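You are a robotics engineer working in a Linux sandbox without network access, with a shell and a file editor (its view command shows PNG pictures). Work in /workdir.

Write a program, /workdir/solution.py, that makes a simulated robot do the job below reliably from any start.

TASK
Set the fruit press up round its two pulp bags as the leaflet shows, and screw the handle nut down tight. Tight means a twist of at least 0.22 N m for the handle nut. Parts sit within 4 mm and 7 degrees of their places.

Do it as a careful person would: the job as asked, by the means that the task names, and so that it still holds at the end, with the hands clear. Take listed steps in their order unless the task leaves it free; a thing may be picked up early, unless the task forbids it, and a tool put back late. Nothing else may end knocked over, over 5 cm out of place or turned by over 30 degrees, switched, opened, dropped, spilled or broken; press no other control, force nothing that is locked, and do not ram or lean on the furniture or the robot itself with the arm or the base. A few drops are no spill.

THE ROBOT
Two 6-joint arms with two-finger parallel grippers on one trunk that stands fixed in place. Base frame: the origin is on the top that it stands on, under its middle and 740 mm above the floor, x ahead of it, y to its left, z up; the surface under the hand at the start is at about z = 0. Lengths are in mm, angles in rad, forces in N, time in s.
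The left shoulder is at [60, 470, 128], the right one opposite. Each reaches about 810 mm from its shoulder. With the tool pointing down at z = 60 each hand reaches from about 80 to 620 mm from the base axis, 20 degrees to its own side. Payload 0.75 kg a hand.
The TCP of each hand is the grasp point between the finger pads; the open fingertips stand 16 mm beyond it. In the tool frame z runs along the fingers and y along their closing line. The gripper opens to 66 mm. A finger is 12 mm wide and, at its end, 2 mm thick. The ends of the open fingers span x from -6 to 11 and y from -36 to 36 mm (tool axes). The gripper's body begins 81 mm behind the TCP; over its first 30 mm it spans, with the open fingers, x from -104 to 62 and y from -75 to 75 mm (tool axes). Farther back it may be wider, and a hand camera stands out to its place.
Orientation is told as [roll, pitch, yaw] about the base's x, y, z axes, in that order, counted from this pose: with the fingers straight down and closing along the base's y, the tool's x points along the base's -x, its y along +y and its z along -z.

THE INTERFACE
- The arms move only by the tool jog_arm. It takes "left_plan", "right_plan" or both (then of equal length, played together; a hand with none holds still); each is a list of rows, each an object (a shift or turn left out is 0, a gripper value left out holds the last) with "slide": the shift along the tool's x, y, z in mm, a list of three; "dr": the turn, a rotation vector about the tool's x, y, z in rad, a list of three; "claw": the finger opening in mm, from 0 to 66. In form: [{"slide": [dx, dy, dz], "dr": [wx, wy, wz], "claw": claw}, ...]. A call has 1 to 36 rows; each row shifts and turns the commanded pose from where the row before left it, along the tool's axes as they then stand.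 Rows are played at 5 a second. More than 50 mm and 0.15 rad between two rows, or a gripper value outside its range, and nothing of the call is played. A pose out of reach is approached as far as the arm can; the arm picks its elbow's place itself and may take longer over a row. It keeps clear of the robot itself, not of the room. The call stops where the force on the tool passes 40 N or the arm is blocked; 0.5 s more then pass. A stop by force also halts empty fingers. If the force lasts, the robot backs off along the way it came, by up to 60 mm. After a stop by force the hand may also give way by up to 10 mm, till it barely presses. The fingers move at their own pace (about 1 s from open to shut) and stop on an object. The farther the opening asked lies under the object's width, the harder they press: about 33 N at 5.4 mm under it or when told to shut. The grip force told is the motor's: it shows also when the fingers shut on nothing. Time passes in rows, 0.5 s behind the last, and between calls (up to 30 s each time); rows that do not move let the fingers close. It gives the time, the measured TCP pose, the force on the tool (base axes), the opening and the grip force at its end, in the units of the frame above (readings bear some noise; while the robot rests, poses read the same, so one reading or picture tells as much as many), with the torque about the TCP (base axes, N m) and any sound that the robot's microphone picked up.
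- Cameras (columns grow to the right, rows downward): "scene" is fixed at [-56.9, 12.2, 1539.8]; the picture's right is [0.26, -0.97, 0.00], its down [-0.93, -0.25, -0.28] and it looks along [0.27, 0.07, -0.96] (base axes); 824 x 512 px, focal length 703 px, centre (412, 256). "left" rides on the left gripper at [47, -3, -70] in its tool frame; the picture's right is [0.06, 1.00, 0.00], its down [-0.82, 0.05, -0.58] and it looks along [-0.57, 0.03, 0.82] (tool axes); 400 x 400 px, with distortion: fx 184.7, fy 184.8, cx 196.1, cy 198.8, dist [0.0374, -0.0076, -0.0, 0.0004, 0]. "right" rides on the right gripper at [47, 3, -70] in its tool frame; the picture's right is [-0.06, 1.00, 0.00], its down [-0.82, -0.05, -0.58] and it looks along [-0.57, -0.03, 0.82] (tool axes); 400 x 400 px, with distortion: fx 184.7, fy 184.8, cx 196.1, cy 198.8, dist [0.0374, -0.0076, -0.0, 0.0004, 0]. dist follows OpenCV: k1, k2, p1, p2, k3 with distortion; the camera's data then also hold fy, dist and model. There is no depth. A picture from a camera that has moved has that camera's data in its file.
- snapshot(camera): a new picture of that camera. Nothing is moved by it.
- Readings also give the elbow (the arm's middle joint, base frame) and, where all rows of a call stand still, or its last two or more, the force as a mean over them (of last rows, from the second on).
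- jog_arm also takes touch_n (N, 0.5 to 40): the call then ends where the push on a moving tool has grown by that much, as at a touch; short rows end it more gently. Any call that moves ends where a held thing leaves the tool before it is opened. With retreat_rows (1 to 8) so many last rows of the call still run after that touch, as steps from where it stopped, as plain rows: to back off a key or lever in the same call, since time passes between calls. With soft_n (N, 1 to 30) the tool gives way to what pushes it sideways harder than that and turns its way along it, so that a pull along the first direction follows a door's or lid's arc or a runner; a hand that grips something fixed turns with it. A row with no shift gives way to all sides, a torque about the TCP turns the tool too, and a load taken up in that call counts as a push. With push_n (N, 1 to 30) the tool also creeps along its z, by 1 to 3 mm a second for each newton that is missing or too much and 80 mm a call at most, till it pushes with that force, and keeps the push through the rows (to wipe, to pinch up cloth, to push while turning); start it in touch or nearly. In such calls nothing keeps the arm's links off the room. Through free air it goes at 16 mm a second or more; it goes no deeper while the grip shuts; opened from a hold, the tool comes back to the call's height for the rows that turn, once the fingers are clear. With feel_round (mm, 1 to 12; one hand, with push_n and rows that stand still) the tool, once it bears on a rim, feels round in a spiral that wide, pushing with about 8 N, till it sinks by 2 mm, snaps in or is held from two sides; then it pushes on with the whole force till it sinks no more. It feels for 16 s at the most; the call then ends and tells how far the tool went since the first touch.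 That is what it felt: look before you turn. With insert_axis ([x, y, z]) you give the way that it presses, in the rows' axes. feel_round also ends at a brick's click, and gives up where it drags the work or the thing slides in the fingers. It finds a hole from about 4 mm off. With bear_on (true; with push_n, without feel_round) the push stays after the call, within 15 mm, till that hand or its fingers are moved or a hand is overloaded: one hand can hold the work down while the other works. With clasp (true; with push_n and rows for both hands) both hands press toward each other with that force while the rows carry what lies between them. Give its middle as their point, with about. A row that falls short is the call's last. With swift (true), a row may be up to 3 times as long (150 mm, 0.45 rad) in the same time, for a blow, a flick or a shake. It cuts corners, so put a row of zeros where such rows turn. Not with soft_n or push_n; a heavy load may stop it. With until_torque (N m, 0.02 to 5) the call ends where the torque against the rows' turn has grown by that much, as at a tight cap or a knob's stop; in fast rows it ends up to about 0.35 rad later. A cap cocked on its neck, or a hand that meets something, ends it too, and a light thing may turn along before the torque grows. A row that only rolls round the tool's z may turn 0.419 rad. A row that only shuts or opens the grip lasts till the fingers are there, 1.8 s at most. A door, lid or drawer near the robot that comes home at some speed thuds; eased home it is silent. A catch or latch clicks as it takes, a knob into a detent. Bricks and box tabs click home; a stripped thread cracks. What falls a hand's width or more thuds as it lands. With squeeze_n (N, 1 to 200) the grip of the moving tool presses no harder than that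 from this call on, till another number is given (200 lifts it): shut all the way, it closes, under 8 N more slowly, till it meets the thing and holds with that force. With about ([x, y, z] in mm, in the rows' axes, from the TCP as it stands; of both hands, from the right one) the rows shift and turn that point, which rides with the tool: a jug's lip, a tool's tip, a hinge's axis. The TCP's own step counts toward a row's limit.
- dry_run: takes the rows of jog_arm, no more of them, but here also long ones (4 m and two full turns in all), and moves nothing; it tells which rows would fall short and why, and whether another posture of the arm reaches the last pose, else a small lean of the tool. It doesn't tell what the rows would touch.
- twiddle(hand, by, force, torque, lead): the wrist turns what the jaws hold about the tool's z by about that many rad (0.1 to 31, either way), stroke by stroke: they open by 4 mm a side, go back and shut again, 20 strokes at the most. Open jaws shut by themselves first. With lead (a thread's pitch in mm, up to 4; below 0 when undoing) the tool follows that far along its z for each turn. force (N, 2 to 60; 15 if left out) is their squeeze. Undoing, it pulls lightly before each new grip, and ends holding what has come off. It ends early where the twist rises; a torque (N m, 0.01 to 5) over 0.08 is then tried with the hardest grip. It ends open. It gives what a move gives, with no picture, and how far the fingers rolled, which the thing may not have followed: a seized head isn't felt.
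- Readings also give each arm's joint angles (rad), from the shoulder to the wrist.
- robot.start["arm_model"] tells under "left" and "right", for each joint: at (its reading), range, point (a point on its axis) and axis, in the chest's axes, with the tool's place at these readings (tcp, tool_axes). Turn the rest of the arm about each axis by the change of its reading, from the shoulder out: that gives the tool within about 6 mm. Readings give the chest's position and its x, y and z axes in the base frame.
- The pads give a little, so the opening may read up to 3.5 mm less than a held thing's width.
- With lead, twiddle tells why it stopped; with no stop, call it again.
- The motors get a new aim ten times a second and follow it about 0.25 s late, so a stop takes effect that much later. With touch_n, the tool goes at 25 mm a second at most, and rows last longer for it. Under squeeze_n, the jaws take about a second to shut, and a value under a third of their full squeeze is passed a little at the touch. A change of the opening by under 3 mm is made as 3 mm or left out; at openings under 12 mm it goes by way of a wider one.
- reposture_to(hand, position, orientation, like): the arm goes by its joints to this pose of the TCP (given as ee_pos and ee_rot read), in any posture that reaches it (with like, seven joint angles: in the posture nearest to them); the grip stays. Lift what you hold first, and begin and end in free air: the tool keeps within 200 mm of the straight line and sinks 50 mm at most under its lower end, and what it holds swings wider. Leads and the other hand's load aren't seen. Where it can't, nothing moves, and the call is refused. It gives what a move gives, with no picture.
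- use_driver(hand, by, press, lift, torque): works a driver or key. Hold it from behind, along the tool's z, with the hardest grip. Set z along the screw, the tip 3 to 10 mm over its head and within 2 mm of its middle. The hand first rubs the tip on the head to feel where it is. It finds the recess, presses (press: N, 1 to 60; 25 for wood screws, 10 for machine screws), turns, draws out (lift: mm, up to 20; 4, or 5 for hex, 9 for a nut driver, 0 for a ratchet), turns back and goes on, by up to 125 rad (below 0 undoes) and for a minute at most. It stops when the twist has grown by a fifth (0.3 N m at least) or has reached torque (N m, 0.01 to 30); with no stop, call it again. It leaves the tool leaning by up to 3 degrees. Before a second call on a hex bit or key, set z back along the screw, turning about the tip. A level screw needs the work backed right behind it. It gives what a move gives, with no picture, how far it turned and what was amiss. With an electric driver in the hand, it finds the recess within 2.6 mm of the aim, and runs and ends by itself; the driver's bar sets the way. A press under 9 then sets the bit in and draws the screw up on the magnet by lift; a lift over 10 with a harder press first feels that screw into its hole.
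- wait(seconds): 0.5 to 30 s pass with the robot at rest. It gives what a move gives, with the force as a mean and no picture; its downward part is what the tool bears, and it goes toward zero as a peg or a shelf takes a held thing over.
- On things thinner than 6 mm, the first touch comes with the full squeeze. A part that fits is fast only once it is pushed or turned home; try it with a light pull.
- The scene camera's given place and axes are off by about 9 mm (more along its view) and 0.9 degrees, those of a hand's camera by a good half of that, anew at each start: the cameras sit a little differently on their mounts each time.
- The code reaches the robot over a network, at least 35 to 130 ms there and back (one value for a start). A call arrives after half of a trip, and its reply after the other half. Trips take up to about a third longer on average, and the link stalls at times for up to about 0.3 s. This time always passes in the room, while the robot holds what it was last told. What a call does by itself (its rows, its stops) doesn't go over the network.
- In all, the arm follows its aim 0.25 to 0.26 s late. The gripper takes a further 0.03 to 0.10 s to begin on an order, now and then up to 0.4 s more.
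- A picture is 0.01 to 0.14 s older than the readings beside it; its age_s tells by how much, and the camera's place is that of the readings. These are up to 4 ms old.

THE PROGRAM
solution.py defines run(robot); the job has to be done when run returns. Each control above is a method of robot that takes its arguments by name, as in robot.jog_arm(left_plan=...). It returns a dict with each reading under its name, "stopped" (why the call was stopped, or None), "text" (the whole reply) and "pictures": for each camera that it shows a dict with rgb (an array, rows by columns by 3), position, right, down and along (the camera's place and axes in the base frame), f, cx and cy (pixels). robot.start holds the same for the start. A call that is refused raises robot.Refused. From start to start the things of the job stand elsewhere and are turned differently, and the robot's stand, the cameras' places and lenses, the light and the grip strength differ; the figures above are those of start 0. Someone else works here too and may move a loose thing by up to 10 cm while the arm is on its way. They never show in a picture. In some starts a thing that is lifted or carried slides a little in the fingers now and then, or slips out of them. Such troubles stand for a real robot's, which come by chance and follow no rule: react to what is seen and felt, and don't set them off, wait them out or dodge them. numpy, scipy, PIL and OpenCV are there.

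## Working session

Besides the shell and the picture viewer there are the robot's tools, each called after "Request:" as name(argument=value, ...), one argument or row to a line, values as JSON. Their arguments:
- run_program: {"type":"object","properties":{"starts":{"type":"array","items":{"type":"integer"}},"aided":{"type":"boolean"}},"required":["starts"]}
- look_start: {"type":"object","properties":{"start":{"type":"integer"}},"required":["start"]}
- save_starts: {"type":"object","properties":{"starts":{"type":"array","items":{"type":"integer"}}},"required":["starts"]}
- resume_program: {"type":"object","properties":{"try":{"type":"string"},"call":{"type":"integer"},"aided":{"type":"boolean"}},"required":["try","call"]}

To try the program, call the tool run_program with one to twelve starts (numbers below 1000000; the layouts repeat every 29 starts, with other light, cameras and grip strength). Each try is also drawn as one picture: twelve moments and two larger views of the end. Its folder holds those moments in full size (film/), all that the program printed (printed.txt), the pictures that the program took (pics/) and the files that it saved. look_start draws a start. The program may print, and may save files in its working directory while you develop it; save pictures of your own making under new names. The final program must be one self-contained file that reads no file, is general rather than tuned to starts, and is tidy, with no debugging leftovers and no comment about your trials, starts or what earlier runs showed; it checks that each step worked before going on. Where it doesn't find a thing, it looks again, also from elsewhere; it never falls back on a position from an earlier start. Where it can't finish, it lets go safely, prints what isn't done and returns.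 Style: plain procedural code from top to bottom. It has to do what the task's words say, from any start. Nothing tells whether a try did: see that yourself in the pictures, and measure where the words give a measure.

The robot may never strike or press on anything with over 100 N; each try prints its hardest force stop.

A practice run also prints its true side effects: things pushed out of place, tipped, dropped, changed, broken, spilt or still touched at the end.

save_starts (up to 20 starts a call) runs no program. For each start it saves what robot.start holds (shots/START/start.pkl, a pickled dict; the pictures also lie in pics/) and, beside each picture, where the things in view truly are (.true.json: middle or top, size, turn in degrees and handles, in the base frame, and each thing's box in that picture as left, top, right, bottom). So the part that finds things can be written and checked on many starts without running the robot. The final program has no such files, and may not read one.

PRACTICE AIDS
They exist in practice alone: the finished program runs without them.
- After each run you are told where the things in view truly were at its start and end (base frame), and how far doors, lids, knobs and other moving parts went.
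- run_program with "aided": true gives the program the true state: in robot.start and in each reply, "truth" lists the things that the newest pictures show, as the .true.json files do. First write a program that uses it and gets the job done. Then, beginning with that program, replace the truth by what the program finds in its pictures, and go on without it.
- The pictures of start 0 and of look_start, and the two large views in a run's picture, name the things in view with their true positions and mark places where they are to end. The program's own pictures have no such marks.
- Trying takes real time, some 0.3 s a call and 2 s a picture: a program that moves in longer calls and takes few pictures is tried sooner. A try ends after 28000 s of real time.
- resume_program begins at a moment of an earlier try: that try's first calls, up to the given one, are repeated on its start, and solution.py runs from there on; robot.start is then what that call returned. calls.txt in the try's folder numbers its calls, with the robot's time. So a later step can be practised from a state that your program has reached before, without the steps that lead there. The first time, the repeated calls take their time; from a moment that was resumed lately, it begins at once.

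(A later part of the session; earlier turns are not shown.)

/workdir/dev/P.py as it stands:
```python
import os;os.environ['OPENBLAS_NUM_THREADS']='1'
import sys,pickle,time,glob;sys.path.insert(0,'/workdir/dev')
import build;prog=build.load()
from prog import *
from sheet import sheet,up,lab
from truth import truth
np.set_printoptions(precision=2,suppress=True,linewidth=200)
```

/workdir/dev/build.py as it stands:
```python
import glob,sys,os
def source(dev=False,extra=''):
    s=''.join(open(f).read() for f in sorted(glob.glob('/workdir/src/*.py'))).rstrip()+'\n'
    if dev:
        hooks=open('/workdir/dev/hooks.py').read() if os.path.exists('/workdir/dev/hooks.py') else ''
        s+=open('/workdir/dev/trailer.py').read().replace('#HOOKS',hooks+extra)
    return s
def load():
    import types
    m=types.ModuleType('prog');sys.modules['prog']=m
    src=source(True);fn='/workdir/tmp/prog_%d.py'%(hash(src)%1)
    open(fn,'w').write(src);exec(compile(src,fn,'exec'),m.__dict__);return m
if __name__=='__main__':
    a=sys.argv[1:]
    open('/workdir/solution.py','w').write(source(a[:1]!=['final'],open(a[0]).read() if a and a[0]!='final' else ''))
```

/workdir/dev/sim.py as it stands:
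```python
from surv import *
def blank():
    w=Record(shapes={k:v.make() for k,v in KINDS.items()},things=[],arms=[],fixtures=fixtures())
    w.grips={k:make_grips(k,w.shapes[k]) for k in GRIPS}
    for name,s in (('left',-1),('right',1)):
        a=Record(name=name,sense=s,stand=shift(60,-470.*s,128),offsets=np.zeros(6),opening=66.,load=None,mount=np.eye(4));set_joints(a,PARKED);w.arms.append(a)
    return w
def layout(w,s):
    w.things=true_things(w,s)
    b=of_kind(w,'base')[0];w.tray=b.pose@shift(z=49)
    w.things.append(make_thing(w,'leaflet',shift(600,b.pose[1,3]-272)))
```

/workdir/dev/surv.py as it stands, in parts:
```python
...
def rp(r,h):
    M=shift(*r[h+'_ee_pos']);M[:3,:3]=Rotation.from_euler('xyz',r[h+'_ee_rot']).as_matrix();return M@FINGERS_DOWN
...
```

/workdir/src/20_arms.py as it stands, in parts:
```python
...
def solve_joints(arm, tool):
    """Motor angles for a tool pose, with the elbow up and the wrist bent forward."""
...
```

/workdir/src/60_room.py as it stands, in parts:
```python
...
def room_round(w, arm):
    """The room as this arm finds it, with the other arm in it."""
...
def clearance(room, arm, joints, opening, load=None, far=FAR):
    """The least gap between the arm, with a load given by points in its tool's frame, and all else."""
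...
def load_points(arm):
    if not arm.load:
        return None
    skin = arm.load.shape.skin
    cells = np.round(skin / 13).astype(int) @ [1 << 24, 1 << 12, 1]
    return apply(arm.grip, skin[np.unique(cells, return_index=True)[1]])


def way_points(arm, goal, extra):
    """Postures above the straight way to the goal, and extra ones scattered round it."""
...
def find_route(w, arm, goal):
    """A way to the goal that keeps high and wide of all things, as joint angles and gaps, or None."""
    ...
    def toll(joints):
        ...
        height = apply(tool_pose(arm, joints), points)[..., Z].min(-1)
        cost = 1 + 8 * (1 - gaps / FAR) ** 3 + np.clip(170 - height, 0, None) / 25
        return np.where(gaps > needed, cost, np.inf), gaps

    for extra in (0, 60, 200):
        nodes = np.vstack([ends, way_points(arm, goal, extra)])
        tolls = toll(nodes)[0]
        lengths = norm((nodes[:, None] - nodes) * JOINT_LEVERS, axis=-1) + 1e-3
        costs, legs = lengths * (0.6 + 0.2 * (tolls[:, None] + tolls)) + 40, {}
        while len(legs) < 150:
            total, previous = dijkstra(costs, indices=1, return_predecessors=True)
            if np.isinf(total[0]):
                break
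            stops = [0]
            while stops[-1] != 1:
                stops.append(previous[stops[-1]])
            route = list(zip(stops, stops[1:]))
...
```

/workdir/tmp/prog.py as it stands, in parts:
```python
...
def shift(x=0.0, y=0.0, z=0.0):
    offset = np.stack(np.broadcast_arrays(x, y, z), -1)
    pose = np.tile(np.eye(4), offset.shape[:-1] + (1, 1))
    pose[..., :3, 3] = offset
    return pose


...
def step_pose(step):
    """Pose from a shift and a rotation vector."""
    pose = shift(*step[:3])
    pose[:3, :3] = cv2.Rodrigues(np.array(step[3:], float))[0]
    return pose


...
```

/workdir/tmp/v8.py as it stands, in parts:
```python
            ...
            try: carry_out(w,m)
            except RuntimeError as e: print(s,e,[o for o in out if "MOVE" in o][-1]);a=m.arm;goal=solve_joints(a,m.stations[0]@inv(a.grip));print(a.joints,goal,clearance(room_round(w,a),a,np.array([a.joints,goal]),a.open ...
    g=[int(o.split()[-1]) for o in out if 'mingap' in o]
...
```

```bash
cd /workdir && sed -i 's/raise SystemExit/pickle.dump((w.things,w.arms,goal,a.name),open("tmp\/fail.pkl","wb"));raise SystemExit/' tmp/v8.py && python tmp/v8.py 9 >/dev/null; cat > tmp/v9.py <<'E'
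import sys;sys.path.insert(0,'dev')
from sim import *
w=blank();w.things,w.arms,goal,n=pickle.load(open('tmp/fail.pkl','rb'));a=w.arms[n=='right']
room=room_round(w,a);L=load_points(a)
q=np.linspace(a.joints,goal,15);print(clearance(room,a,q,a.opening,L))
N=way_points(a,goal,0);print(clearance(room,a,N,a.opening,L).round());print(w.arms[1].joints)
oc=prog.clearance
def cl(*k,**kw):
    g=oc(*k,**kw);print(len(g),g.min().round(),end='; ');return g
prog.clearance=cl;print(prog.find_route(w,a,goal) is None)
E
python tmp/v9.py | cut -c1-1500
```

```text
[36.   27.58 20.98 16.39 13.95 13.73 15.75 11.    4.09 -1.39 -1.74 -1.98 -0.97  7.8  20.54]
[24. 38. 54. 50. 29. 28. 45. 60. 60. 60. -0.  1. 21. 50. 60. -0. 13. 38. 42. 31.  6. 20. 43. 47. 56.  1. 16. 38. 41. 46.  5. 22. 14. 16. 29. 10. 12. 20. 29. 31.  5. 31. 47. 60. 60. 60. 57. 53. 60.
 60. 60. 60. 60. 60. 60. 60. 60.]
[ 0.1 -1.   2.1  0.   1.3 -0. ]
2 21.0; 59 -0.0; 22 37.0; 10 29.0; 4 21.0; 16 36.0; 8 42.0; 13 21.0; 24 38.0; 11 21.0; 18 39.0; 15 49.0; 6 21.0; 21 32.0; 9 21.0; 8 38.0; 15 39.0; 12 31.0; 3 21.0; 23 31.0; 9 21.0; 14 36.0; 15 16.0; 31 31.0; 7 21.0; 4 24.0; 15 23.0; 18 21.0; 31 37.0; 10 21.0; 17 35.0; 15 19.0; 7 38.0; 15 41.0; 17 21.0; 30 28.0; 28 -2.0; 29 12.0; 29 31.0; 10 21.0; 28 23.0; 11 38.0; 16 47.0; 10 31.0; 23 39.0; 16 60.0; 9 21.0; 25 36.0; 11 21.0; 28 37.0; 16 21.0; 4 29.0; 15 27.0; 18 31.0; 13 20.0; 8 22.0; 16 31.0; 18 37.0; 16 18.0; 19 41.0; 7 60.0; 19 21.0; 13 40.0; 16 46.0; 31 33.0; 8 31.0; 24 24.0; 17 38.0; 29 53.0; 17 24.0; 15 47.0; 22 24.0; 33 36.0; 15 21.0; 31 40.0; 12 42.0; 10 28.0; 23 31.0; 25 36.0; 17 41.0; 31 25.0; 19 14.0; 11 20.0; 30 26.0; 32 28.0; 13 21.0; 22 29.0; 25 29.0; 22 25.0; 9 31.0; 7 25.0; 22 10.0; 30 26.0; 29 25.0; 19 28.0; 29 7.0; 22 46.0; 31 25.0; 4 30.0; 18 39.0; 25 16.0;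 15 21.0; 14 25.0; 16 31.0; 24 26.0; 9 31.0; 23 26.0; 16 57.0; 9 37.0; 16 29.0; 32 29.0; 28 48.0; 23 31.0; 29 47.0; 31 30.0; 12 38.0; 12 20.0; 15 23.0; 28 26.0; 11 57.0; 24 40.0; 23 42.0; 22 29.0; 29 29.0; 29 25.0; 9 29.0; 30 25.0; 18 48.0; 17 56.0; 29 3.0; 11 27.0; 21 14.0; 28 11.0; 22 30.0; 8 29.0; 28 31.0; 17 26.0; 15 31.0; 24 48.0; 23 42.0; 37 38.0; 10 47.0; 7 41.0; 15 29.0; 32 25.0; 4 57.0; 28 29.0; 25 30.0; 19 26.0; 23 56.0; 32 30.0; 13 48.0; 22 57.0; 119 -39.0; 14 40.0; 17 29.0; 4 21.0; 15 39.0; 20 57.0; 6 21.0; 9 29.0; 23 29.0; 11 21.0; 22 37.0; 13 21.0; 24 20.0; 9 20.0; 24 38.0; 10 31.0; 3 21.0; 
True
```

```bash
cd /workdir && python - <<'E'
p='/workdir/src/60_room.py';s=open(p).read()
a=s.index("        costs, legs = lengths");b=s.index("    return None")
s=s[:a]+'''        costs, legs = lengths * (tolls[:, None] + tolls) / 2 + 40, {}
        best, route = np.inf, None
        while len(legs) < (150 if route is None else 25):
            total, previous = dijkstra(costs, indices=1, return_predecessors=True)
            if best <= 1.1 * total[0]:
                break
            stops = [0]
            while stops[-1] != 1:
                stops.append(previous[stops[-1]])
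            chain = list(zip(stops, stops[1:]))
            for a, b in set(chain) - set(legs):
                joints = np.linspace(nodes[a], nodes[b], int(lengths[a, b] / 18) + 2)[1:]
                cost, gaps = toll(joints)
                legs[a, b] = np.c_[joints, gaps]
                costs[a, b] = costs[b, a] = lengths[a, b] * cost.mean() + 40
            if sum(costs[leg] for leg in chain) < best:
                best, route = sum(costs[leg] for leg in chain), np.vstack([legs[leg] for leg in chain])
        if route is not None:
            return route[:, :6], route[:, 6]
'''+s[b:]
open(p,'w').write(s)
E
(python tmp/v8.py 2 9 21 0 3 4 6 8 > tmp/o2.txt &  python tmp/v8.py 17 7 5 10 11 12 13 14; wait; cat tmp/o2.txt)
```

```text
17 cpu 21 sim 670 calls 292 pics 118 noroute 1 travels 65 [10, 12, 12, 12, 17, 17, 17, 17, 17, 17]
7 the left arm finds no clear way ==== MOVE 38 board left final tilt 20 w 10 from [155. -50.] to [441.  99.] cpu 36
[ 1.25  0.49  1.44  0.36  1.11 -1.34] [ 0.59  0.59  0.72  0.35  1.75 -1.32] [36.   16.58] [58.06 31.87]
2 cpu 20 sim 741 calls 318 pics 122 noroute 0 travels 72 [10, 12, 12, 13, 15, 16, 17, 17, 17, 17]
9 the left arm finds no clear way ==== MOVE 26 bag left final tilt 30 w 39 from [155. 175.] to [375.  98.] cpu 23
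[ 1.45  0.27  1.66 -0.23  1.69 -0.44] [0.71 0.08 1.71 0.46 1.04 2.09] [36.   20.54] [37.58 25.47]
```

```bash
cd /workdir && sed -n '/^def find_route/,$p' src/60_room.py | tail -32; python tmp/v9.py | cut -c1-300 | tail -3; ls -la tmp/prog*
```

```text
    def toll(joints):
        gaps = clearance(room, arm, joints, arm.opening, load)
        away = norm((joints[:, None] - ends) * JOINT_LEVERS, axis=-1)
        needed = np.minimum((end_gaps - 2 + 0.12 * away).min(1), 14)
        points = HAND[:1, :3] if load is None else load
        height = apply(tool_pose(arm, joints), points)[..., Z].min(-1)
        cost = 1 + 8 * (1 - gaps / FAR) ** 3 + np.clip(170 - height, 0, None) / 25
        return np.where(gaps > needed, cost, np.inf), gaps

    for extra in (0, 60, 200):
        nodes = np.vstack([ends, way_points(arm, goal, extra)])
        tolls = toll(nodes)[0]
        lengths = norm((nodes[:, None] - nodes) * JOINT_LEVERS, axis=-1) + 1e-3
        costs, legs = lengths * (0.6 + 0.2 * (tolls[:, None] + tolls)) + 40, {}
        while len(legs) < 150:
            total, previous = dijkstra(costs, indices=1, return_predecessors=True)
            if np.isinf(total[0]):
                break
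            stops = [0]
            while stops[-1] != 1:
                stops.append(previous[stops[-1]])
            route = list(zip(stops, stops[1:]))
            unknown = [leg for leg in route if leg not in legs]
            if not unknown:
                return [np.concatenate([legs[leg][k] for leg in route]) for k in (0, 1)]
            for a, b in unknown:
                joints = np.linspace(nodes[a], nodes[b], int(lengths[a, b] / 18) + 2)[1:]
                cost, gaps = toll(joints)
                legs[a, b] = joints, gaps
                costs[a, b] = costs[b, a] = lengths[a, b] * cost.mean() + 40
    return None
[ 0.1 -1.   2.1  0.   1.3 -0. ]
2 17.0; 53 4.0; 8 52.0; 21 -6.0; 9 47.0; 17 -12.0; 4 51.0; 5 60.0; 9 45.0; 14 -7.0; 6 50.0; 22 -7.0; 13 45.0; 18 -6.0; 9 48.0; 9 44.0; 16 -3.0; 3 48.0; 7 60.0; 12 25.0; 10 -8.0; 12 47.0; 22 -7.0; 15 35.0; 17 -3.0; 7 60.0; 23 -6.0; 15 44.0; 8 25.0; 10 -2.0; 13 34.0; 19 -7.0; 12 49.0; 25 -6.0; 25 -17.
True
-rw-r--r-- 1 agent agent 61277 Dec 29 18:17 tmp/prog.py
-rw-r--r-- 1 agent agent 83964 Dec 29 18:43 tmp/prog_0.py
```

```bash
cd /workdir && python - <<'E'
p='/workdir/src/60_room.py';s=open(p).read()
k=s.index("            return route[:, :6], route[:, 6]\n")+len("            return route[:, :6], route[:, 6]\n")
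open(p,'w').write(s[:k]+"    return None\n")
E
grep -c "def find_route" src/60_room.py; (python tmp/v8.py 2 9 21 0 3 4 6 8 > tmp/o2.txt &  python tmp/v8.py 17 7 5 10 11 12 13 14; wait; cat tmp/o2.txt)
```

```text
1
17 cpu 14 sim 674 calls 291 pics 118 noroute 0 travels 64 [10, 12, 12, 12, 14, 15, 16, 17, 17, 17]
7 cpu 14 sim 733 calls 317 pics 122 noroute 0 travels 72 [10, 12, 12, 12, 13, 13, 16, 16, 17, 17]
5 cpu 13 sim 725 calls 310 pics 120 noroute 0 travels 73 [10, 12, 12, 12, 12, 15, 15, 16, 17, 17]
10 cpu 9 sim 523 calls 233 pics 94 noroute 0 travels 55 [10, 16, 17, 17, 17, 17, 17, 17, 17, 17]
11 cpu 10 sim 537 calls 226 pics 92 noroute 0 travels 52 [10, 13, 15, 15, 17, 17, 17, 17, 17, 17]
12 cpu 10 sim 554 calls 226 pics 92 noroute 0 travels 49 [10, 10, 12, 14, 16, 17, 17, 17, 17, 17]
13 cpu 9 sim 509 calls 221 pics 92 noroute 0 travels 52 [10, 15, 15, 16, 16, 17, 17, 17, 17, 17]
14 cpu 11 sim 575 calls 254 pics 98 noroute 0 travels 55 [10, 16, 16, 17, 17, 17, 17, 17, 17, 17]
2 cpu 15 sim 752 calls 321 pics 122 noroute 0 travels 73 [10, 12, 12, 13, 15, 16, 17, 17, 17, 17]
9 cpu 14 sim 715 calls 314 pics 120 noroute 0 travels 72 [8, 10, 12, 12, 12, 15, 15, 16, 16, 17]
21 cpu 14 sim 721 calls 330 pics 122 noroute 0 travels 73 [6, 10, 12, 12, 12, 14, 16, 16, 17, 17]
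0 cpu 13 sim 600 calls 248 pics 96 noroute 0 travels 56 [10, 11, 15, 15, 16, 16, 16, 16, 17, 17]
3 cpu 10 sim 506 calls 222 pics 92 noroute 0 travels 52 [10, 10, 15, 16, 16, 16, 17, 17, 17, 17]
4 cpu 10 sim 537 calls 235 pics 94 noroute 0 travels 54 [10, 13, 17, 17, 17, 17, 17, 17, 17, 17]
6 cpu 11 sim 585 calls 249 pics 96 noroute 0 travels 59 [10, 14, 14, 15, 16, 16, 17, 17, 17, 17]
8 cpu 11 sim 592 calls 258 pics 98 noroute 0 travels 60 [10, 14, 16, 17, 17, 17, 17, 17, 17, 17]
```

```bash
cd /workdir && python dev/build.py
```

```text
(no output)
```

Request:
run_program(
  starts=[0,3,4,6],
)

```text
start 0: the program ran to its end; ended at 628 s after 393 calls; force stops 0; side effects: none; picture: runs/012_start0/film.png
truly, at the start (base frame, mm): press base middle [388.0, 102.0, 124.0], turned -90.0 degrees; cage floor middle [309.0, 337.0, 12.0], turned -83.0 degrees; oak stave middle [707.0, 420.0, 60.0], turned 126.0 degrees; oak stave middle [476.0, 435.0, 68.0], turned -90.0 degrees; oak stave middle [607.0, 203.0, 60.0], turned -4.0 degrees; oak stave middle [707.0, 320.0, 60.0], turned -151.0 degrees; oak stave middle [434.0, 397.0, 60.0], turned -124.0 degrees; oak stave middle [394.0, 621.0, 60.0], turned -55.0 degrees; oak stave middle [518.0, 596.0, 60.0], turned 67.0 degrees; oak stave middle [598.0, 381.0, 60.0], turned 113.0 degrees; cage hoop middle [242.0, 559.0, 9.0], turned -65.0 degrees; pulp bag middle [295.0, -265.0, 46.0], turned -106.0 degrees; half-moon board middle [431.0, -104.0, 20.0], turned -115.0 degrees; press block middle [553.0, -347.0, 17.0], turned 144.0 degrees; pulp bag middle [561.0, -164.0, 46.0], turned -69.0 degrees; half-moon board middle [451.0, -254.0, 20.0], turned -89.0 degrees
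truly, at the end (base frame, mm): press base middle [388.0, 102.0, 124.0], turned -90.0 degrees; cage floor middle [394.0, 102.0, 62.0], turned -90.0 degrees; oak stave middle [244.0, 131.0, 12.0], turned -34.0 degrees; oak stave middle [395.0, 168.0, 116.0], turned 0.0 degrees; oak stave middle [461.0, 102.0, 116.0], turned -89.0 degrees; oak stave middle [394.0, 36.0, 116.0], turned 180.0 degrees; oak stave middle [328.0, 102.0, 116.0], turned 89.0 degrees; oak stave middle [347.0, 55.0, 116.0], turned 135.0 degrees; oak stave middle [347.0, 149.0, 116.0], turned 45.0 degrees; oak stave middle [441.0, 150.0, 116.0], turned -45.0 degrees; cage hoop middle [242.0, 559.0, 9.0], turned -65.0 degrees; pulp bag middle [361.0, 103.0, 102.0], turned 90.0 degrees; half-moon board middle [431.0, -104.0, 20.0], turned -115.0 degrees; press block middle [553.0, -347.0, 17.0], turned 144.0 degrees; pulp bag middle [424.0, 102.0, 102.0], turned -90.0 degrees; half-moon board middle [451.0, -254.0, 20.0], turned -89.0 degrees
[53 126s] map 22 cpu 34 ba 0.42 ra 0.66 le 0.42 fl 0.61 ba 0.87 ba 0.75 ho 0.46 pl 0.70 wa 0.39 nu 0.69 st 0.69 st 0.62 st 0.62 st 0.59 st 0.58 st 0.59 st 0.55 st 0.51 bo 0.70 bo 0.66 bl 0.73 bl 0.68
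[393 628s] CRASH Traceback (most recent call last):
  File "solution.py", line 1780, in run
    _run(_Proxy(robot))
    ~~~~^^^^^^^^^^^^^^^
  File "solution.py", line 1655, in run
    assemble(w)
    ~~~~~~~~^^^
  File "solution.py", line 1647, in assemble
    carry_out(w, plan_move(w, kind))
    ~~~~~~~~~^^^^^^^^^^^^^^^^^^^^^^^
  File "solution.py", line 1637, in carry_out
    put(w, move, watcher)
    ~~~^^^^^^^^^^^^^^^^^^
  File "solution.py", line 1601, in put
    travel(w, arm, solve_joints(arm, move.stations[0] @ inv(arm.grip)))
    ~~~~~~^^^^^^^^^^^^^^^^^^^^^^^^^^^^^^^^^^^^^^^^^^^^^^^^^^^^^^^^^^^^^
  File "solution.py", line 1722, in g
    r = f(*a, **k)
  File "solution.py", line 1119, in travel
    drive(w, arm, route[0], np.clip(0.9 * route[1], 8, 38), opening)
    ~~~~~^^^^^^^^^^^^^^^^^^^^^^^^^^^^^^^^^^^^^^^^^^^^^^^^^^^^^^^^^^^
  File "solution.py", line 1091, in drive
    jog(w, arm, rows)
    ~~~^^^^^^^^^^^^^^
  File "solution.py", line 1050, in jog
    raise RuntimeError(f"a part slipped out of the {arm.name} hand")
RuntimeError: a part slipped out of the right hand

[393 628s] END cpu 46

start 3: the program ran to its end; ended at 564 s after 336 calls; force stops 0; side effects: none; picture: runs/012_start3/film.png
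truly, at the start (base frame, mm): press base middle [360.0, 97.0, 124.0], turned -90.0 degrees; cage floor middle [256.0, 313.0, 12.0], turned -86.0 degrees; oak stave middle [452.0, 463.0, 68.0], turned 73.0 degrees; oak stave middle [667.0, 385.0, 60.0], turned 152.0 degrees; oak stave middle [562.0, 241.0, 60.0], turned -124.0 degrees; oak stave middle [541.0, 69.0, 60.0], turned 53.0 degrees; oak stave middle [571.0, 547.0, 60.0], turned 32.0 degrees; oak stave middle [442.0, 240.0, 60.0], turned 167.0 degrees; oak stave middle [465.0, 611.0, 60.0], turned -62.0 degrees; oak stave middle [602.0, 122.0, 60.0], turned 171.0 degrees; cage hoop middle [254.0, 546.0, 9.0], turned 35.0 degrees; pulp bag middle [494.0, -165.0, 46.0], turned 108.0 degrees; half-moon board middle [130.0, -133.0, 20.0], turned 158.0 degrees; press block middle [126.0, 139.0, 17.0], turned 84.0 degrees; pulp bag middle [493.0, -340.0, 46.0], turned 132.0 degrees; half-moon board middle [359.0, -320.0, 20.0], turned 142.0 degrees
truly, at the end (base frame, mm): press base middle [360.0, 97.0, 124.0], turned -90.0 degrees; cage floor middle [365.0, 98.0, 62.0], turned -89.0 degrees; oak stave middle [452.0, 463.0, 68.0], turned 73.0 degrees; oak stave middle [319.0, 50.0, 116.0], turned 135.0 degrees; oak stave middle [366.0, 32.0, 116.0], turned -180.0 degrees; oak stave middle [412.0, 146.0, 116.0], turned -45.0 degrees; oak stave middle [364.0, 165.0, 116.0], turned 1.0 degrees; oak stave middle [317.0, 144.0, 116.0], turned 46.0 degrees; oak stave middle [465.0, 611.0, 60.0], turned -62.0 degrees; oak stave middle [299.0, 97.0, 116.0], turned 91.0 degrees; cage hoop middle [254.0, 546.0, 9.0], turned 35.0 degrees; pulp bag middle [333.0, 99.0, 102.0], turned 91.0 degrees; half-moon board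 middle [130.0, -133.0, 20.0], turned 158.0 degrees; press block middle [126.0, 139.0, 17.0], turned 84.0 degrees; pulp bag middle [398.0, 101.0, 102.0], turned -89.0 degrees; half-moon board middle [359.0, -320.0, 20.0], turned 142.0 degrees
[53 128s] map 21 cpu 36 ba 0.46 ra 0.63 le 0.41 fl 0.75 ba 0.91 ba 0.86 ho 0.48 pl 0.83 nu 0.79 st 0.72 st 0.72 st 0.71 st 0.69 st 0.68 st 0.64 st 0.63 st 0.20 bo 0.73 bo 0.70 bl 0.83 bl 0.79
[336 564s] CRASH Traceback (most recent call last):
  File "solution.py", line 1780, in run
    _run(_Proxy(robot))
    ~~~~^^^^^^^^^^^^^^^
  File "solution.py", line 1655, in run
    assemble(w)
    ~~~~~~~~^^^
  File "solution.py", line 1647, in assemble
    carry_out(w, plan_move(w, kind))
    ~~~~~~~~~^^^^^^^^^^^^^^^^^^^^^^^
  File "solution.py", line 1636, in carry_out
    pick(w, move)
    ~~~~^^^^^^^^^
  File "solution.py", line 1516, in pick
    take_hold(w, move)
    ~~~~~~~~~^^^^^^^^^
  File "solution.py", line 1499, in take_hold
    locate(w, arm, thing)
    ~~~~~~^^^^^^^^^^^^^^^
  File "solution.py", line 1722, in g
    r = f(*a, **k)
  File "solution.py", line 1493, in locate
    raise RuntimeError(f"a {thing.kind} is no longer where it was")
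RuntimeError: a stave is no longer where it was

[336 564s] END cpu 46

start 4: the program ran to its end; ended at 722 s after 448 calls; force stops 0; side effects: none; picture: runs/012_start4/film.png
truly, at the start (base frame, mm): press base middle [393.0, -15.0, 124.0], turned -89.0 degrees; cage floor middle [172.0, 200.0, 12.0], turned 1.0 degrees; oak stave middle [637.0, 464.0, 60.0], turned 44.0 degrees; oak stave middle [410.0, 317.0, 60.0], turned 164.0 degrees; oak stave middle [524.0, 533.0, 60.0], turned -87.0 degrees; oak stave middle [626.0, 203.0, 60.0], turned -99.0 degrees; oak stave middle [658.0, 264.0, 60.0], turned -53.0 degrees; oak stave middle [710.0, 292.0, 60.0], turned -50.0 degrees; oak stave middle [587.0, 145.0, 60.0], turned 99.0 degrees; oak stave middle [622.0, 76.0, 60.0], turned 6.0 degrees; cage hoop middle [259.0, 453.0, 9.0], turned 124.0 degrees; pulp bag middle [552.0, -216.0, 46.0], turned -101.0 degrees; half-moon board middle [433.0, -215.0, 20.0], turned -143.0 degrees; press block middle [137.0, -36.0, 17.0], turned -125.0 degrees; pulp bag middle [541.0, -401.0, 46.0], turned 47.0 degrees; half-moon board middle [445.0, -360.0, 20.0], turned -90.0 degrees
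truly, at the end (base frame, mm): press base middle [393.0, -15.0, 124.0], turned -89.0 degrees; cage floor middle [399.0, -15.0, 62.0], turned -89.0 degrees; oak stave middle [351.0, 31.0, 116.0], turned 46.0 degrees; oak stave middle [332.0, -16.0, 116.0], turned 92.0 degrees; oak stave middle [445.0, 33.0, 116.0], turned -43.0 degrees; oak stave middle [447.0, -61.0, 116.0], turned -135.0 degrees; oak stave middle [397.0, 51.0, 116.0], turned 1.0 degrees; oak stave middle [465.0, -14.0, 116.0], turned -89.0 degrees; oak stave middle [353.0, -64.0, 116.0], turned 136.0 degrees; oak stave middle [400.0, -81.0, 116.0], turned -180.0 degrees; cage hoop middle [275.0, 538.0, 9.0], turned 124.0 degrees; pulp bag middle [431.0, -13.0, 102.0], turned -88.0 degrees; half-moon board middle [433.0, -215.0, 20.0], turned -143.0 degrees; press block middle [137.0, -36.0, 17.0], turned -125.0 degrees; pulp bag middle [368.0, -12.0, 102.0], turned 92.0 degrees; half-moon board middle [445.0, -360.0, 20.0], turned -90.0 degrees
[53 126s] map 22 cpu 34 ba 0.40 ra 0.59 le 0.45 fl 0.72 ba 0.86 ba 0.85 ho 0.45 pl 0.82 wa 0.40 nu 0.76 st 0.69 st 0.67 st 0.66 st 0.69 st 0.67 st 0.63 st 0.56 st 0.52 bo 0.70 bo 0.61 bl 0.85 bl 0.75
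[448 722s] CRASH Traceback (most recent call last):
  File "solution.py", line 1780, in run
    _run(_Proxy(robot))
    ~~~~^^^^^^^^^^^^^^^
  File "solution.py", line 1655, in run
    assemble(w)
    ~~~~~~~~^^^
  File "solution.py", line 1647, in assemble
    carry_out(w, plan_move(w, kind))
    ~~~~~~~~~^^^^^^^^^^^^^^^^^^^^^^^
  File "solution.py", line 1636, in carry_out
    pick(w, move)
    ~~~~^^^^^^^^^
  File "solution.py", line 1516, in pick
    take_hold(w, move)
    ~~~~~~~~~^^^^^^^^^
  File "solution.py", line 1499, in take_hold
    locate(w, arm, thing)
    ~~~~~~^^^^^^^^^^^^^^^
  File "solution.py", line 1722, in g
    r = f(*a, **k)
  File "solution.py", line 1493, in locate
    raise RuntimeError(f"a {thing.kind} is no longer where it was")
RuntimeError: a hoop is no longer where it was

[448 722s] END cpu 49

start 6: the program ran to its end; ended at 183 s after 63 calls; force stops 0; side effects: press floor is still touched; picture: runs/012_start6/film.png
truly, at the start (base frame, mm): press base middle [395.0, -100.0, 124.0], turned -90.0 degrees; cage floor middle [288.0, 128.0, 12.0], turned -173.0 degrees; oak stave middle [693.0, 7.0, 60.0], turned 48.0 degrees; oak stave middle [505.0, 414.0, 60.0], turned 9.0 degrees; oak stave middle [623.0, -56.0, 60.0], turned 118.0 degrees; oak stave middle [565.0, -136.0, 60.0], turned -140.0 degrees; oak stave middle [418.0, 110.0, 60.0], turned -77.0 degrees; oak stave middle [634.0, 113.0, 60.0], turned -114.0 degrees; oak stave middle [604.0, 320.0, 60.0], turned 140.0 degrees; oak stave middle [599.0, 196.0, 60.0], turned -99.0 degrees; cage hoop middle [245.0, 370.0, 9.0], turned 30.0 degrees; pulp bag middle [546.0, -495.0, 46.0], turned 116.0 degrees; half-moon board middle [452.0, -321.0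, 20.0], turned -81.0 degrees; press block middle [187.0, -52.0, 17.0], turned 172.0 degrees; pulp bag middle [344.0, -516.0, 46.0], turned 141.0 degrees; half-moon board middle [447.0, -473.0, 20.0], turned -92.0 degrees
truly, at the end (base frame, mm): press base middle [395.0, -100.0, 124.0], turned -90.0 degrees; cage floor middle [268.0, 103.0, 17.0], turned -173.0 degrees; oak stave middle [693.0, 7.0, 60.0], turned 48.0 degrees; oak stave middle [505.0, 414.0, 60.0], turned 9.0 degrees; oak stave middle [623.0, -56.0, 60.0], turned 118.0 degrees; oak stave middle [565.0, -136.0, 60.0], turned -140.0 degrees; oak stave middle [418.0, 110.0, 60.0], turned -77.0 degrees; oak stave middle [634.0, 113.0, 60.0], turned -114.0 degrees; oak stave middle [604.0, 320.0, 60.0], turned 140.0 degrees; oak stave middle [599.0, 196.0, 60.0], turned -99.0 degrees; cage hoop middle [245.0, 370.0, 9.0], turned 30.0 degrees; pulp bag middle [546.0, -495.0, 46.0], turned 116.0 degrees; half-moon board middle [452.0, -321.0, 20.0], turned -81.0 degrees; pulp bag middle [344.0, -516.0, 46.0], turned 141.0 degrees; half-moon board middle [447.0, -473.0, 20.0], turned -92.0 degrees; press block middle [545.0, -296.0, 17.0], turned -7.0 degrees
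[53 128s] map 22 cpu 33 ba 0.44 ra 0.63 le 0.51 fl 0.67 ba 0.90 ba 0.70 ho 0.42 pl 0.81 wa 0.39 nu 0.67 st 0.60 st 0.60 st 0.59 st 0.58 st 0.57 st 0.58 st 0.56 st 0.59 bo 0.68 bo 0.63 bl 0.83 bl 0.68
[63 183s] CRASH Traceback (most recent call last):
  File "solution.py", line 1780, in run
    _run(_Proxy(robot))
    ~~~~^^^^^^^^^^^^^^^
  File "solution.py", line 1655, in run
    assemble(w)
    ~~~~~~~~^^^
  File "solution.py", line 1647, in assemble
    carry_out(w, plan_move(w, kind))
    ~~~~~~~~~^^^^^^^^^^^^^^^^^^^^^^^
  File "solution.py", line 1637, in carry_out
    put(w, move, watcher)
    ~~~^^^^^^^^^^^^^^^^^^
  File "solution.py", line 1601, in put
    travel(w, arm, solve_joints(arm, move.stations[0] @ inv(arm.grip)))
    ~~~~~~^^^^^^^^^^^^^^^^^^^^^^^^^^^^^^^^^^^^^^^^^^^^^^^^^^^^^^^^^^^^^
  File "solution.py", line 1722, in g
    r = f(*a, **k)
  File "solution.py", line 1119, in travel
    drive(w, arm, route[0], np.clip(0.9 * route[1], 8, 38), opening)
    ~~~~~^^^^^^^^^^^^^^^^^^^^^^^^^^^^^^^^^^^^^^^^^^^^^^^^^^^^^^^^^^^
  File "solution.py", line 1091, in drive
    jog(w, arm, rows)
    ~~~^^^^^^^^^^^^^^
  File "solution.py", line 1053, in jog
    raise RuntimeError(f"the {arm.name} arm was stopped: {reply['stopped']}")
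RuntimeError: the right arm was stopped: stopped in row 6 (right hand): the arm was blocked; the commanded pose is now the measured one

[63 183s] END cpu 34
```

```bash
cd /workdir; sed -n 1,75p runs/012_start0/trace.txt | cut -c1-170; echo ...; tail -14 runs/012_start0/trace.txt | cut -c1-170; echo; cat runs/012_start6/trace.txt | cut -c1-170
```

```text
[1 3]    glide 40 err [ 0.8  0.3 -0.7] F [ 1.6 -2.4  1.6]
[2 5]    glide 81 err [ 0.7  0.1 -3.4] F [2.6 3.8 3.8]
[53 126] ==== MOVE 1 floor left final tilt 30 w 17 from [314. 336.] to [397. 100.] cpu 34
[53 126]    route 25 pts mingap 44
[54 161] travel left err 4.3
[54 161]    route 33 pts mingap 56
[55 167] travel right err 2.2
[56 167] locate (-0.8 -0.3 2.2 | 0.0 -0.1 0.1) sup 0.77 merit 0.76 n 1114
[57 168]    glide 42 err [ 1.5  0.9 -0.6] F [1.4 0.5 1.8]
[58 170]    glide 29 err [ 0.1 -0.5 -0.1] F [-0.3  0.4  1. ]
[58 170] settle 0 calls 0.5
[59 171] fingers 0 -> 17.7
[60 173]    glide 38 err [-3.3  1.6 -5. ] F [ 0.4 -0.8 -6.7]
[60 173]    route 44 pts mingap 10
[61 177] travel left err 3.0
[63 177] fit (1.6 1.0 -1.2 | -0.0 0.3 -0.2) sup 0.77 n 1283 views 0.76/1124(1.0 -1.5 1.0 | -0.0 -0.1 0.0) 0.55/802(1.2 1.2 -0.1 | 0.1 0.1 -0.1)
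[64 178]    glide 3 err [-2.7 -0.9 -1.9] F [-2.8  1.8 -6.2]
[65 178]    glide 3 err [1.  0.9 1. ] F [-3.   0.8 -5.8]
[65 178] settle 2 calls 1.9
[66 186]    glide 206 err [ 1.1 -3.7  2.6] F [-0.4  0.4 -0.3]
[67 187]    glide 4 err [ 1.2 -3.5  2.5] F [ 2.9 -2.7  2.4]
[68 188]    glide 4 err [-1.8  0.9 -2.4] F [ 2.7 -3.9 -2.1]
[69 188]    glide 3 err [-2.1  1.4 -2. ] F [-2.   0.5 -5.4]
[70 189]    glide 3 err [0.3 0.3 0.6] F [-2.6  1.3 -4.2]
[70 189] settle 4 calls 0.9
[72 189] fit (-0.9 -0.3 -0.5 | 0.1 0.1 0.0) sup 0.68 n 1721 views 0.71/1292(0.5 -1.8 1.4 | -0.4 -0.3 -0.0) 0.55/1095(1.2 0.9 -0.2 | 0.0 0.1 -0.2)
[73 190]    glide 2 err [1.3 0.7 0.1] F [ 1.3  0.1 -4.2]
[74 191]    glide 1 err [ 0.1  0.5 -1.5] F [ 2.3 -1.3 -4.9]
[75 192]    glide 1 err [-0.8  0.5 -1.5] F [ 0.3 -0.5 -5.9]
[76 192]    glide 2 err [-1.2 -0.6 -0.5] F [-1.9  0.5 -4.8]
[77 193]    glide 1 err [ 1.3 -1.1  0.5] F [ 0.9 -0.2 -4.9]
[78 194]    glide 2 err [ 0.2 -0.1  0. ] F [ 1.3 -1.4 -4.3]
[78 194] settle 6 calls 0.2
[79 195]    glide 9 err [-0.7 -0.2  3.4] F [ 0.5  0.2 -3.3]
[80 196]    glide 6 err [ 0.2 -0.4  0.6] F [-0.7 -0.4 -2.1]
[81 197]    glide 3 err [ 0.2 -0.2  2.5] F [-1.6  3.2  4.2]
[81 197] lower True (0.1 0.9 1.0 | 0.5 0.4 -0.5)
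[82 198] fingers 28.0 -> 27.4
[83 200]    glide 55 err [-1.  -0.6 -4.4] F [-0.2 -0.1 -2.2]
[85 200] CHECK (-0.6 -0.9 0.4 | -0.7 -0.2 0.2) sup 0.64 n 1797 views 0.67/1728(1.0 -1.0 1.3 | -0.2 -0.3 -0.0) 0.52/1301(1.2 0.9 0.0 | -0.0 0.1 -0.1)
[85 200] seated (-0.5 -0.0 1.5 | -0.1 0.2 -0.4)
[85 200] ==== MOVE 2 bag right final tilt 30 w 39 from [ 295. -270.] to [365. 100.] cpu 35
[85 200]    route 24 pts mingap 27
[86 205] travel right err 2.5
[86 205]    route 27 pts mingap 37
[87 210] travel left err 3.3
[88 210] locate (-0.3 -0.6 -0.6 | -0.1 0.1 -0.2) sup 0.88 merit 0.88 n 106
[89 211]    glide 36 err [ 1.6  1.2 -0.2] F [ 2.7  3.9 -1.1]
[90 212]    glide 33 err [ 0.6 -0.1 -0.1] F [ 1.8  2.5 -1.1]
[90 212] settle 0 calls 0.7
[91 214] fingers 0 -> 39.8
[92 216]    glide 38 err [-1.1 -1.4 -2.6] F [ 0.1  0.7 -4.8]
[92 216]    route 35 pts mingap 15
[93 223] travel right err 2.8
[95 223] fit (-1.2 -0.3 -1.8 | 2.3 0.8 -2.3) sup 0.91 n 280 views 0.58/1188(-0.7 -2.0 -0.7 | -0.1 0.0 0.0) 0.64/1047(1.4 -0.5 0.0 | 0.0 -0.1 0.0)
[96 225]    glide 2 err [ -0.2   1.6 -11.9] F [ 3.9  6.  -2. ]
[97 226]    glide 12 err [-0.4  0.1  0.6] F [ 3.2  6.3 -1.6]
[97 226] settle 2 calls 0.8
[98 228]    glide 36 err [-0.4 -0.9 10. ] F [-2.9 -4.6 -4.5]
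[99 229]    glide 10 err [1.  0.1 0.1] F [-3.6 -5.  -4.1]
[99 229] settle 1 calls 1.2
[101 229] fit (-0.9 0.9 -0.8 | 0.6 0.7 0.1) sup 0.81 n 243 views 0.65/1071(-1.1 -1.1 0.6 | 0.3 0.3 -0.1) 0.62/973(1.5 -0.5 0.2 | 0.1 -0.1 0.1)
[102 230]    glide 1 err [1.3 2.3 0.8] F [-3.3 -4.1 -2.9]
[103 230]    glide 3 err [-1.7  0.5 -6.6] F [ 3.7  5.1 -1.7]
[104 231]    glide 7 err [-0.6 -1.  -7.7] F [ 1.5  1.8 -4. ]
[105 232]    glide 7 err [ 1.7 -0.4  2.4] F [ 0.1  0.5 -4.6]
[106 233]    glide 3 err [ 0.  -0.   1.1] F [ 2.3  3.5 -2.4]
[106 233] settle 5 calls 1.2
[107 234]    glide 9 err [-0.   0.9  3.7] F [ 1.2  3.  -2.1]
[108 235]    glide 5 err [-0.6 -0.1 -2.4] F [ 2.   3.  -1.7]
[109 236]    glide 8 err [-0.6 -0.4  0. ] F [ 1.8  3.7 -1.6]
[110 237]    glide 3 err [0.4 1.2 2.5] F [2.8 2.5 2.1]
[111 238]    glide 3 err [-0.1  0.4  2.6] F [1.8 2.  0.1]
[111 238] lower True (0.8 -1.9 1.1 | -0.7 0.1 0.5)
[112 239] fingers 50.195 -> 50.4
...
[383 603]    route 38 pts mingap 42
[384 608] travel left err 5.4
[384 608]    route 23 pts mingap 47
[385 613] travel right err 6.5
[385 613]    route 42 pts mingap 43
[386 619] travel left err 4.4
[387 619] locate (0.1 -2.3 -0.5 | 0.2 -0.3 0.8) sup 0.64 merit 0.38 n 203
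[388 620]    glide 44 err [0.3 1.6 0.9] F [ 0.  -1.1  0.5]
[389 622]    glide 21 err [ 0.7 -0.2 -1.5] F [-1.7 -3.5  0.1]
[390 623]    glide 2 err [ 0.2 -0.9 -0.2] F [-1.2 -5.3  0.1]
[390 623] settle 1 calls 1.0
[391 624] fingers 0 -> 7.6
[392 625]    glide 38 err [  0.2  -1.9 -10.7] F [ 0.2  0.5 -2. ]
[392 625]    route 31 pts mingap 15

[1 3]    glide 81 err [-0.5 -1.1 -3.7] F [ 2.8 -3.   3.4]
[2 5]    glide 80 err [-0.3  0.5 -1.5] F [0.8 2.3 1.3]
[53 128] ==== MOVE 1 floor right final tilt 30 w 17 from [284. 129.] to [ 398. -100.] cpu 33
[53 128]    route 57 pts mingap 28
[55 170] travel right err 8.4
[55 170]    route 43 pts mingap 60
[56 174] travel left err 8.6
[57 174] locate (-3.6 0.7 1.1 | 0.1 -0.1 0.0) sup 0.81 merit 0.80 n 1217
[58 176]    glide 31 err [-2.8  1.1 -6.6] F [0.7 8.  0.1]
[59 177]    glide 25 err [0.7 1.7 9.9] F [-0.4  0.1  1.3]
[60 178]    glide 10 err [ 0.2 -0.6 -0.1] F [-0.1 -5.1 -0.3]
[60 178] settle 1 calls 0.7
[61 179] fingers 0 -> 17.6
[62 181]    glide 38 err [ -1.3  -2.3 -12.5] F [-1.3 -2.4 -4.9]
[62 181]    route 70 pts mingap 10
```

View /workdir/runs/012_start6/film.png

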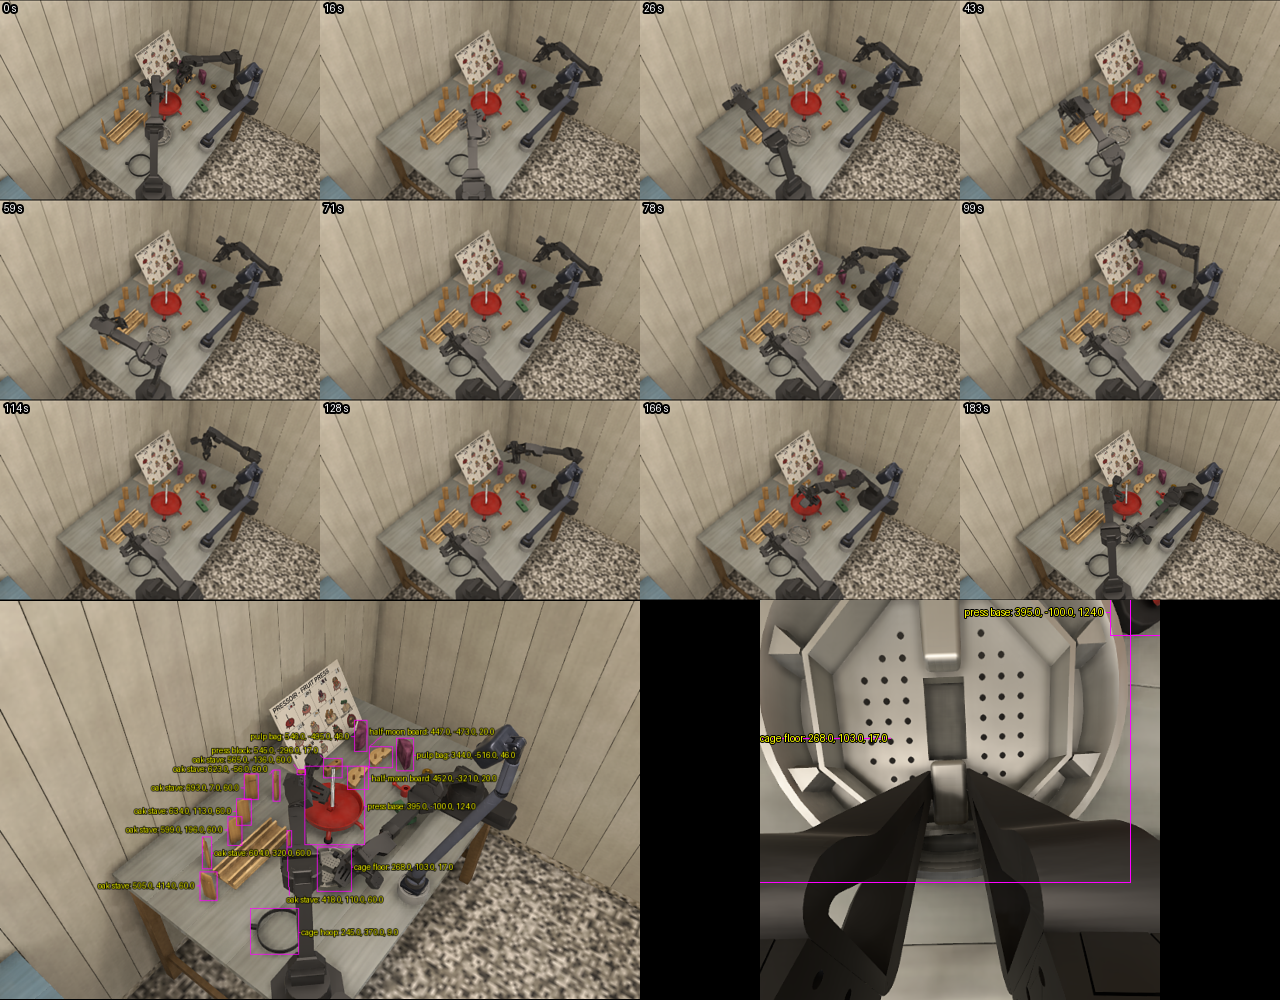

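```bash
cd /workdir && cat > dev/logs.py <<'E'
from surv import *
def readlog(d,pics=False):
    f=open(glob.glob(f'/workdir/runs/{d}/log.pkl')[0],'rb');L=[]
    while True:
        try: n,kw,r=pickle.load(f)
        except EOFError: return L
        if pics:
            for p in r['pictures'].values(): p['rgb']=cv2.imdecode(p['rgb'],1)
        L.append((n,kw,r))
def lags(d):
    L=readlog(d);out={}
    for h,s in (('left',-1),('right',1)):
        a=Record(sense=s,stand=shift(60,-470.*s,128),offsets=np.zeros(6));aim=rp(L[0][2],h);R=[]
        for i,(n,kw,r) in enumerate(L):
            if n!='jog_arm': continue
            path=[aim]
            for row in kw.get(h+'_plan',[]):
                aim=aim@step_pose(np.r_[row.get('slide',[0]*3),row.get('dr',[0]*3)]);path.append(aim)
            if r['stopped']: break
            R.append(Record(i=i,t=r['time'],moved=h+'_plan' in kw,c=solve_joints(a,np.array(path)),q=solve_joints(a,rp(r,h)),F=np.array(r[h+'_ft_force']),w=r[h+'_grip_width'],gf=r[h+'_gripper_force'],aim=aim,M=rp(r,h)))
        out[h]=R
    return out
E
python - <<'E'
import sys;sys.path.insert(0,'/workdir/dev')
from logs import *
np.set_printoptions(precision=0,suppress=True,linewidth=200,formatter={'float':lambda x:'%5.0f'%x})
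R=lags('012_start0')['right']
prev=None
for r in R:
    if 84<r.i<114 and r.moved:
        print(r.i,len(r.c)-1,'dc',(r.c[-1]-r.c[0])*1e3,'last',(r.c[-1]-r.c[-2])[:3]*1e3,'dq',(r.q-prev)[:3]*1e3,'lag',(r.c[-1]-r.q)*1e3,'F',r.F)
    prev=r.q
print(r.q*100)
for n,kw,r in readlog('012_start6')[-3:]:
    print(r['text'][:1300]);print(len(kw.get('right_plan',[])),[np.round(x['slide']) for x in kw.get('right_plan',[])][:7])
E
```

```text
86 21 dc [ -528  -108   135   860   784 -1878] last [   -6    -0     5] dq [ -531  -101   136] lag [   -0    -8     2    -1    10    -3] F [    2     3     0]
89 4 dc [  -12   -20   143   -15  -132    22] last [   -2    -2    23] dq [  -12   -12   133] lag [   -1   -14     8    -8    -2     8] F [    3     4    -1]
90 5 dc [  -14   -16   124    -5  -112    14] last [   -3    -2    22] dq [  -13   -17   126] lag [   -2   -12     7    -4     1     6] F [    2     2    -1]
91 1 dc [    0     0     0     0     0     0] last [    0     0     0] dq [   -0    -5     5] lag [   -2    -7     1    -4     8    -3] F [    2     3     0]
92 6 dc [   -0   -48   -77    -2   116   -27] last [   -0    -6   -10] dq [   -1   -38   -65] lag [   -1   -18   -10    -5     8    -6] F [    0     1    -5]
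93 35 dc [  144   353  -753   493  -524  2937] last [    4    14    -0] dq [  138   334  -756] lag [    5     1    -7     1   -13     3] F [   -3    -5    -4]
96 4 dc [  -25   -35    65    80   -47   -88] last [   -5    -4    11] dq [  -17    -0    52] lag [   -3   -34     5    14    -7    -6] F [    4     6    -2]
97 3 dc [   -5   -23     7     8     9    -4] last [   -2    -7     2] dq [   -4   -22     3] lag [   -4   -34     9    15    -5    -5] F [    3     6    -2]
98 7 dc [  -48    97   -87    24    11   -49] last [   -6    11   -11] dq [  -50    57   -61] lag [   -2     5   -17    12    -0     3] F [   -3    -5    -4]
99 2 dc [    5    23   -15   -11     5    12] last [    1    12    -7] dq [   -1    23   -12] lag [    3     6   -19     1     3     6] F [   -4    -5    -4]
102 1 dc [   -5     3    -2    20    -3   -10] last [   -5     3    -2] dq [    0     8   -16] lag [   -2     1    -6    14    -5    -6] F [   -3    -4    -3]
103 1 dc [   -2   -25    32     6    -9    -7] last [   -2   -25    32] dq [   -2     2    19] lag [   -2   -27     7     7    -8     0] F [    4     5    -2]
104 2 dc [    0   -11     0   -13    -0    10] last [    0    -6     0] dq [   -1    -1     3] lag [   -1   -37     4    -0    -8     5] F [    2     2    -4]
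105 2 dc [    4   -10   -15    -2     3     0] last [    2    -5    -6] dq [   -0   -13    -5] lag [    3   -34    -6     4    -5    -3] F [    0     0    -5]
106 1 dc [    1    18    13    10    -1   -11] last [    1    18    13] dq [    0     0     5] lag [    4   -17     2     7    -4    -3] F [    2     4    -2]
107 4 dc [    0    -0    31     5   -30   -13] last [    0     0     7] dq [    0     0    19] lag [    4   -17    14     7   -14    -4] F [    1     3    -2]
108 2 dc [    0     2    17     3   -16    -8] last [    0     1     8] dq [    0     1    24] lag [    3   -15     6     6    -9     0] F [    2     3    -2]
109 3 dc [    0     2    23     5   -22   -11] last [    0     1     8] dq [   -1     1    24] lag [    4   -14     5     3   -10     5] F [    2     4    -2]
110 1 dc [    0     1     8     2    -8    -4] last [    0     1     8] dq [    1    -2     7] lag [    4   -12     6     2    -7     2] F [    3     2     2]
111 1 dc [    0     1     7     2    -7    -4] last [    0     1     7] dq [   -0     0     1] lag [    4   -11    12     2   -13     1] F [    2     2     0]
112 1 dc [    0     0     0     0     0     0] last [    0     0     0] dq [    0     1     1] lag [    4   -12    11     1    -7     2] F [    2     2     2]
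113 7 dc [  -42  -127    41     3    86    -8] last [   -5   -12     2] dq [  -35  -120    47] lag [   -3   -20     5     6     1    -3] F [    4     4     1]
[  137    67    93    36   110   -69]
time: 178.9
left_ee_pos: [387.4, 11.9, 238.2]
left_ee_rot: [-0.028, -0.738, -1.323]
left_ft_force: [-1.6, 1.5, -0.8]
left_mean force: [-1.52, 2.0, -0.27]
left_ft_torque: [0.03, 0.04, -0.06]
left_grip_width: 65.9
left_gripper_force: 0.1
left_joint angles: [0.827, 0.293, 0.0, 1.319, 0.45, 0.918, -0.67]
left_elbow: [157.2, 364.0, 398.2]
right_ee_pos: [245.7, 119.0, 24.6]
right_ee_rot: [-0.028, 0.479, -3.058]
right_ft_force: [-1.1, 0.6, 4.3]
right_mean force: [-0.77, -3.89, 1.98]
right_ft_torque: [-0.14, 0.02, -0.08]
right_grip_width: 17.6
right_gripper_force: 24.6
right_joint angles: [1.408, 1.005, 0.0, 0.686, -0.471, 1.321, -1.737]
right_elbow: [106.0, -189.0, 238.0]
right joints allow a turn about the tool's z of: [4.712, -1.222]
chest position: [0.0, 0.0, 128.0]
chest axes: [[1.0, 0.0, 0.0], [0.0, 1.0, 0.0], [0.0, 0.0, 1.0]]Traceback (most recent call last):
  File "<stdin>", line 12, in <module>
KeyError: 'slide'
```

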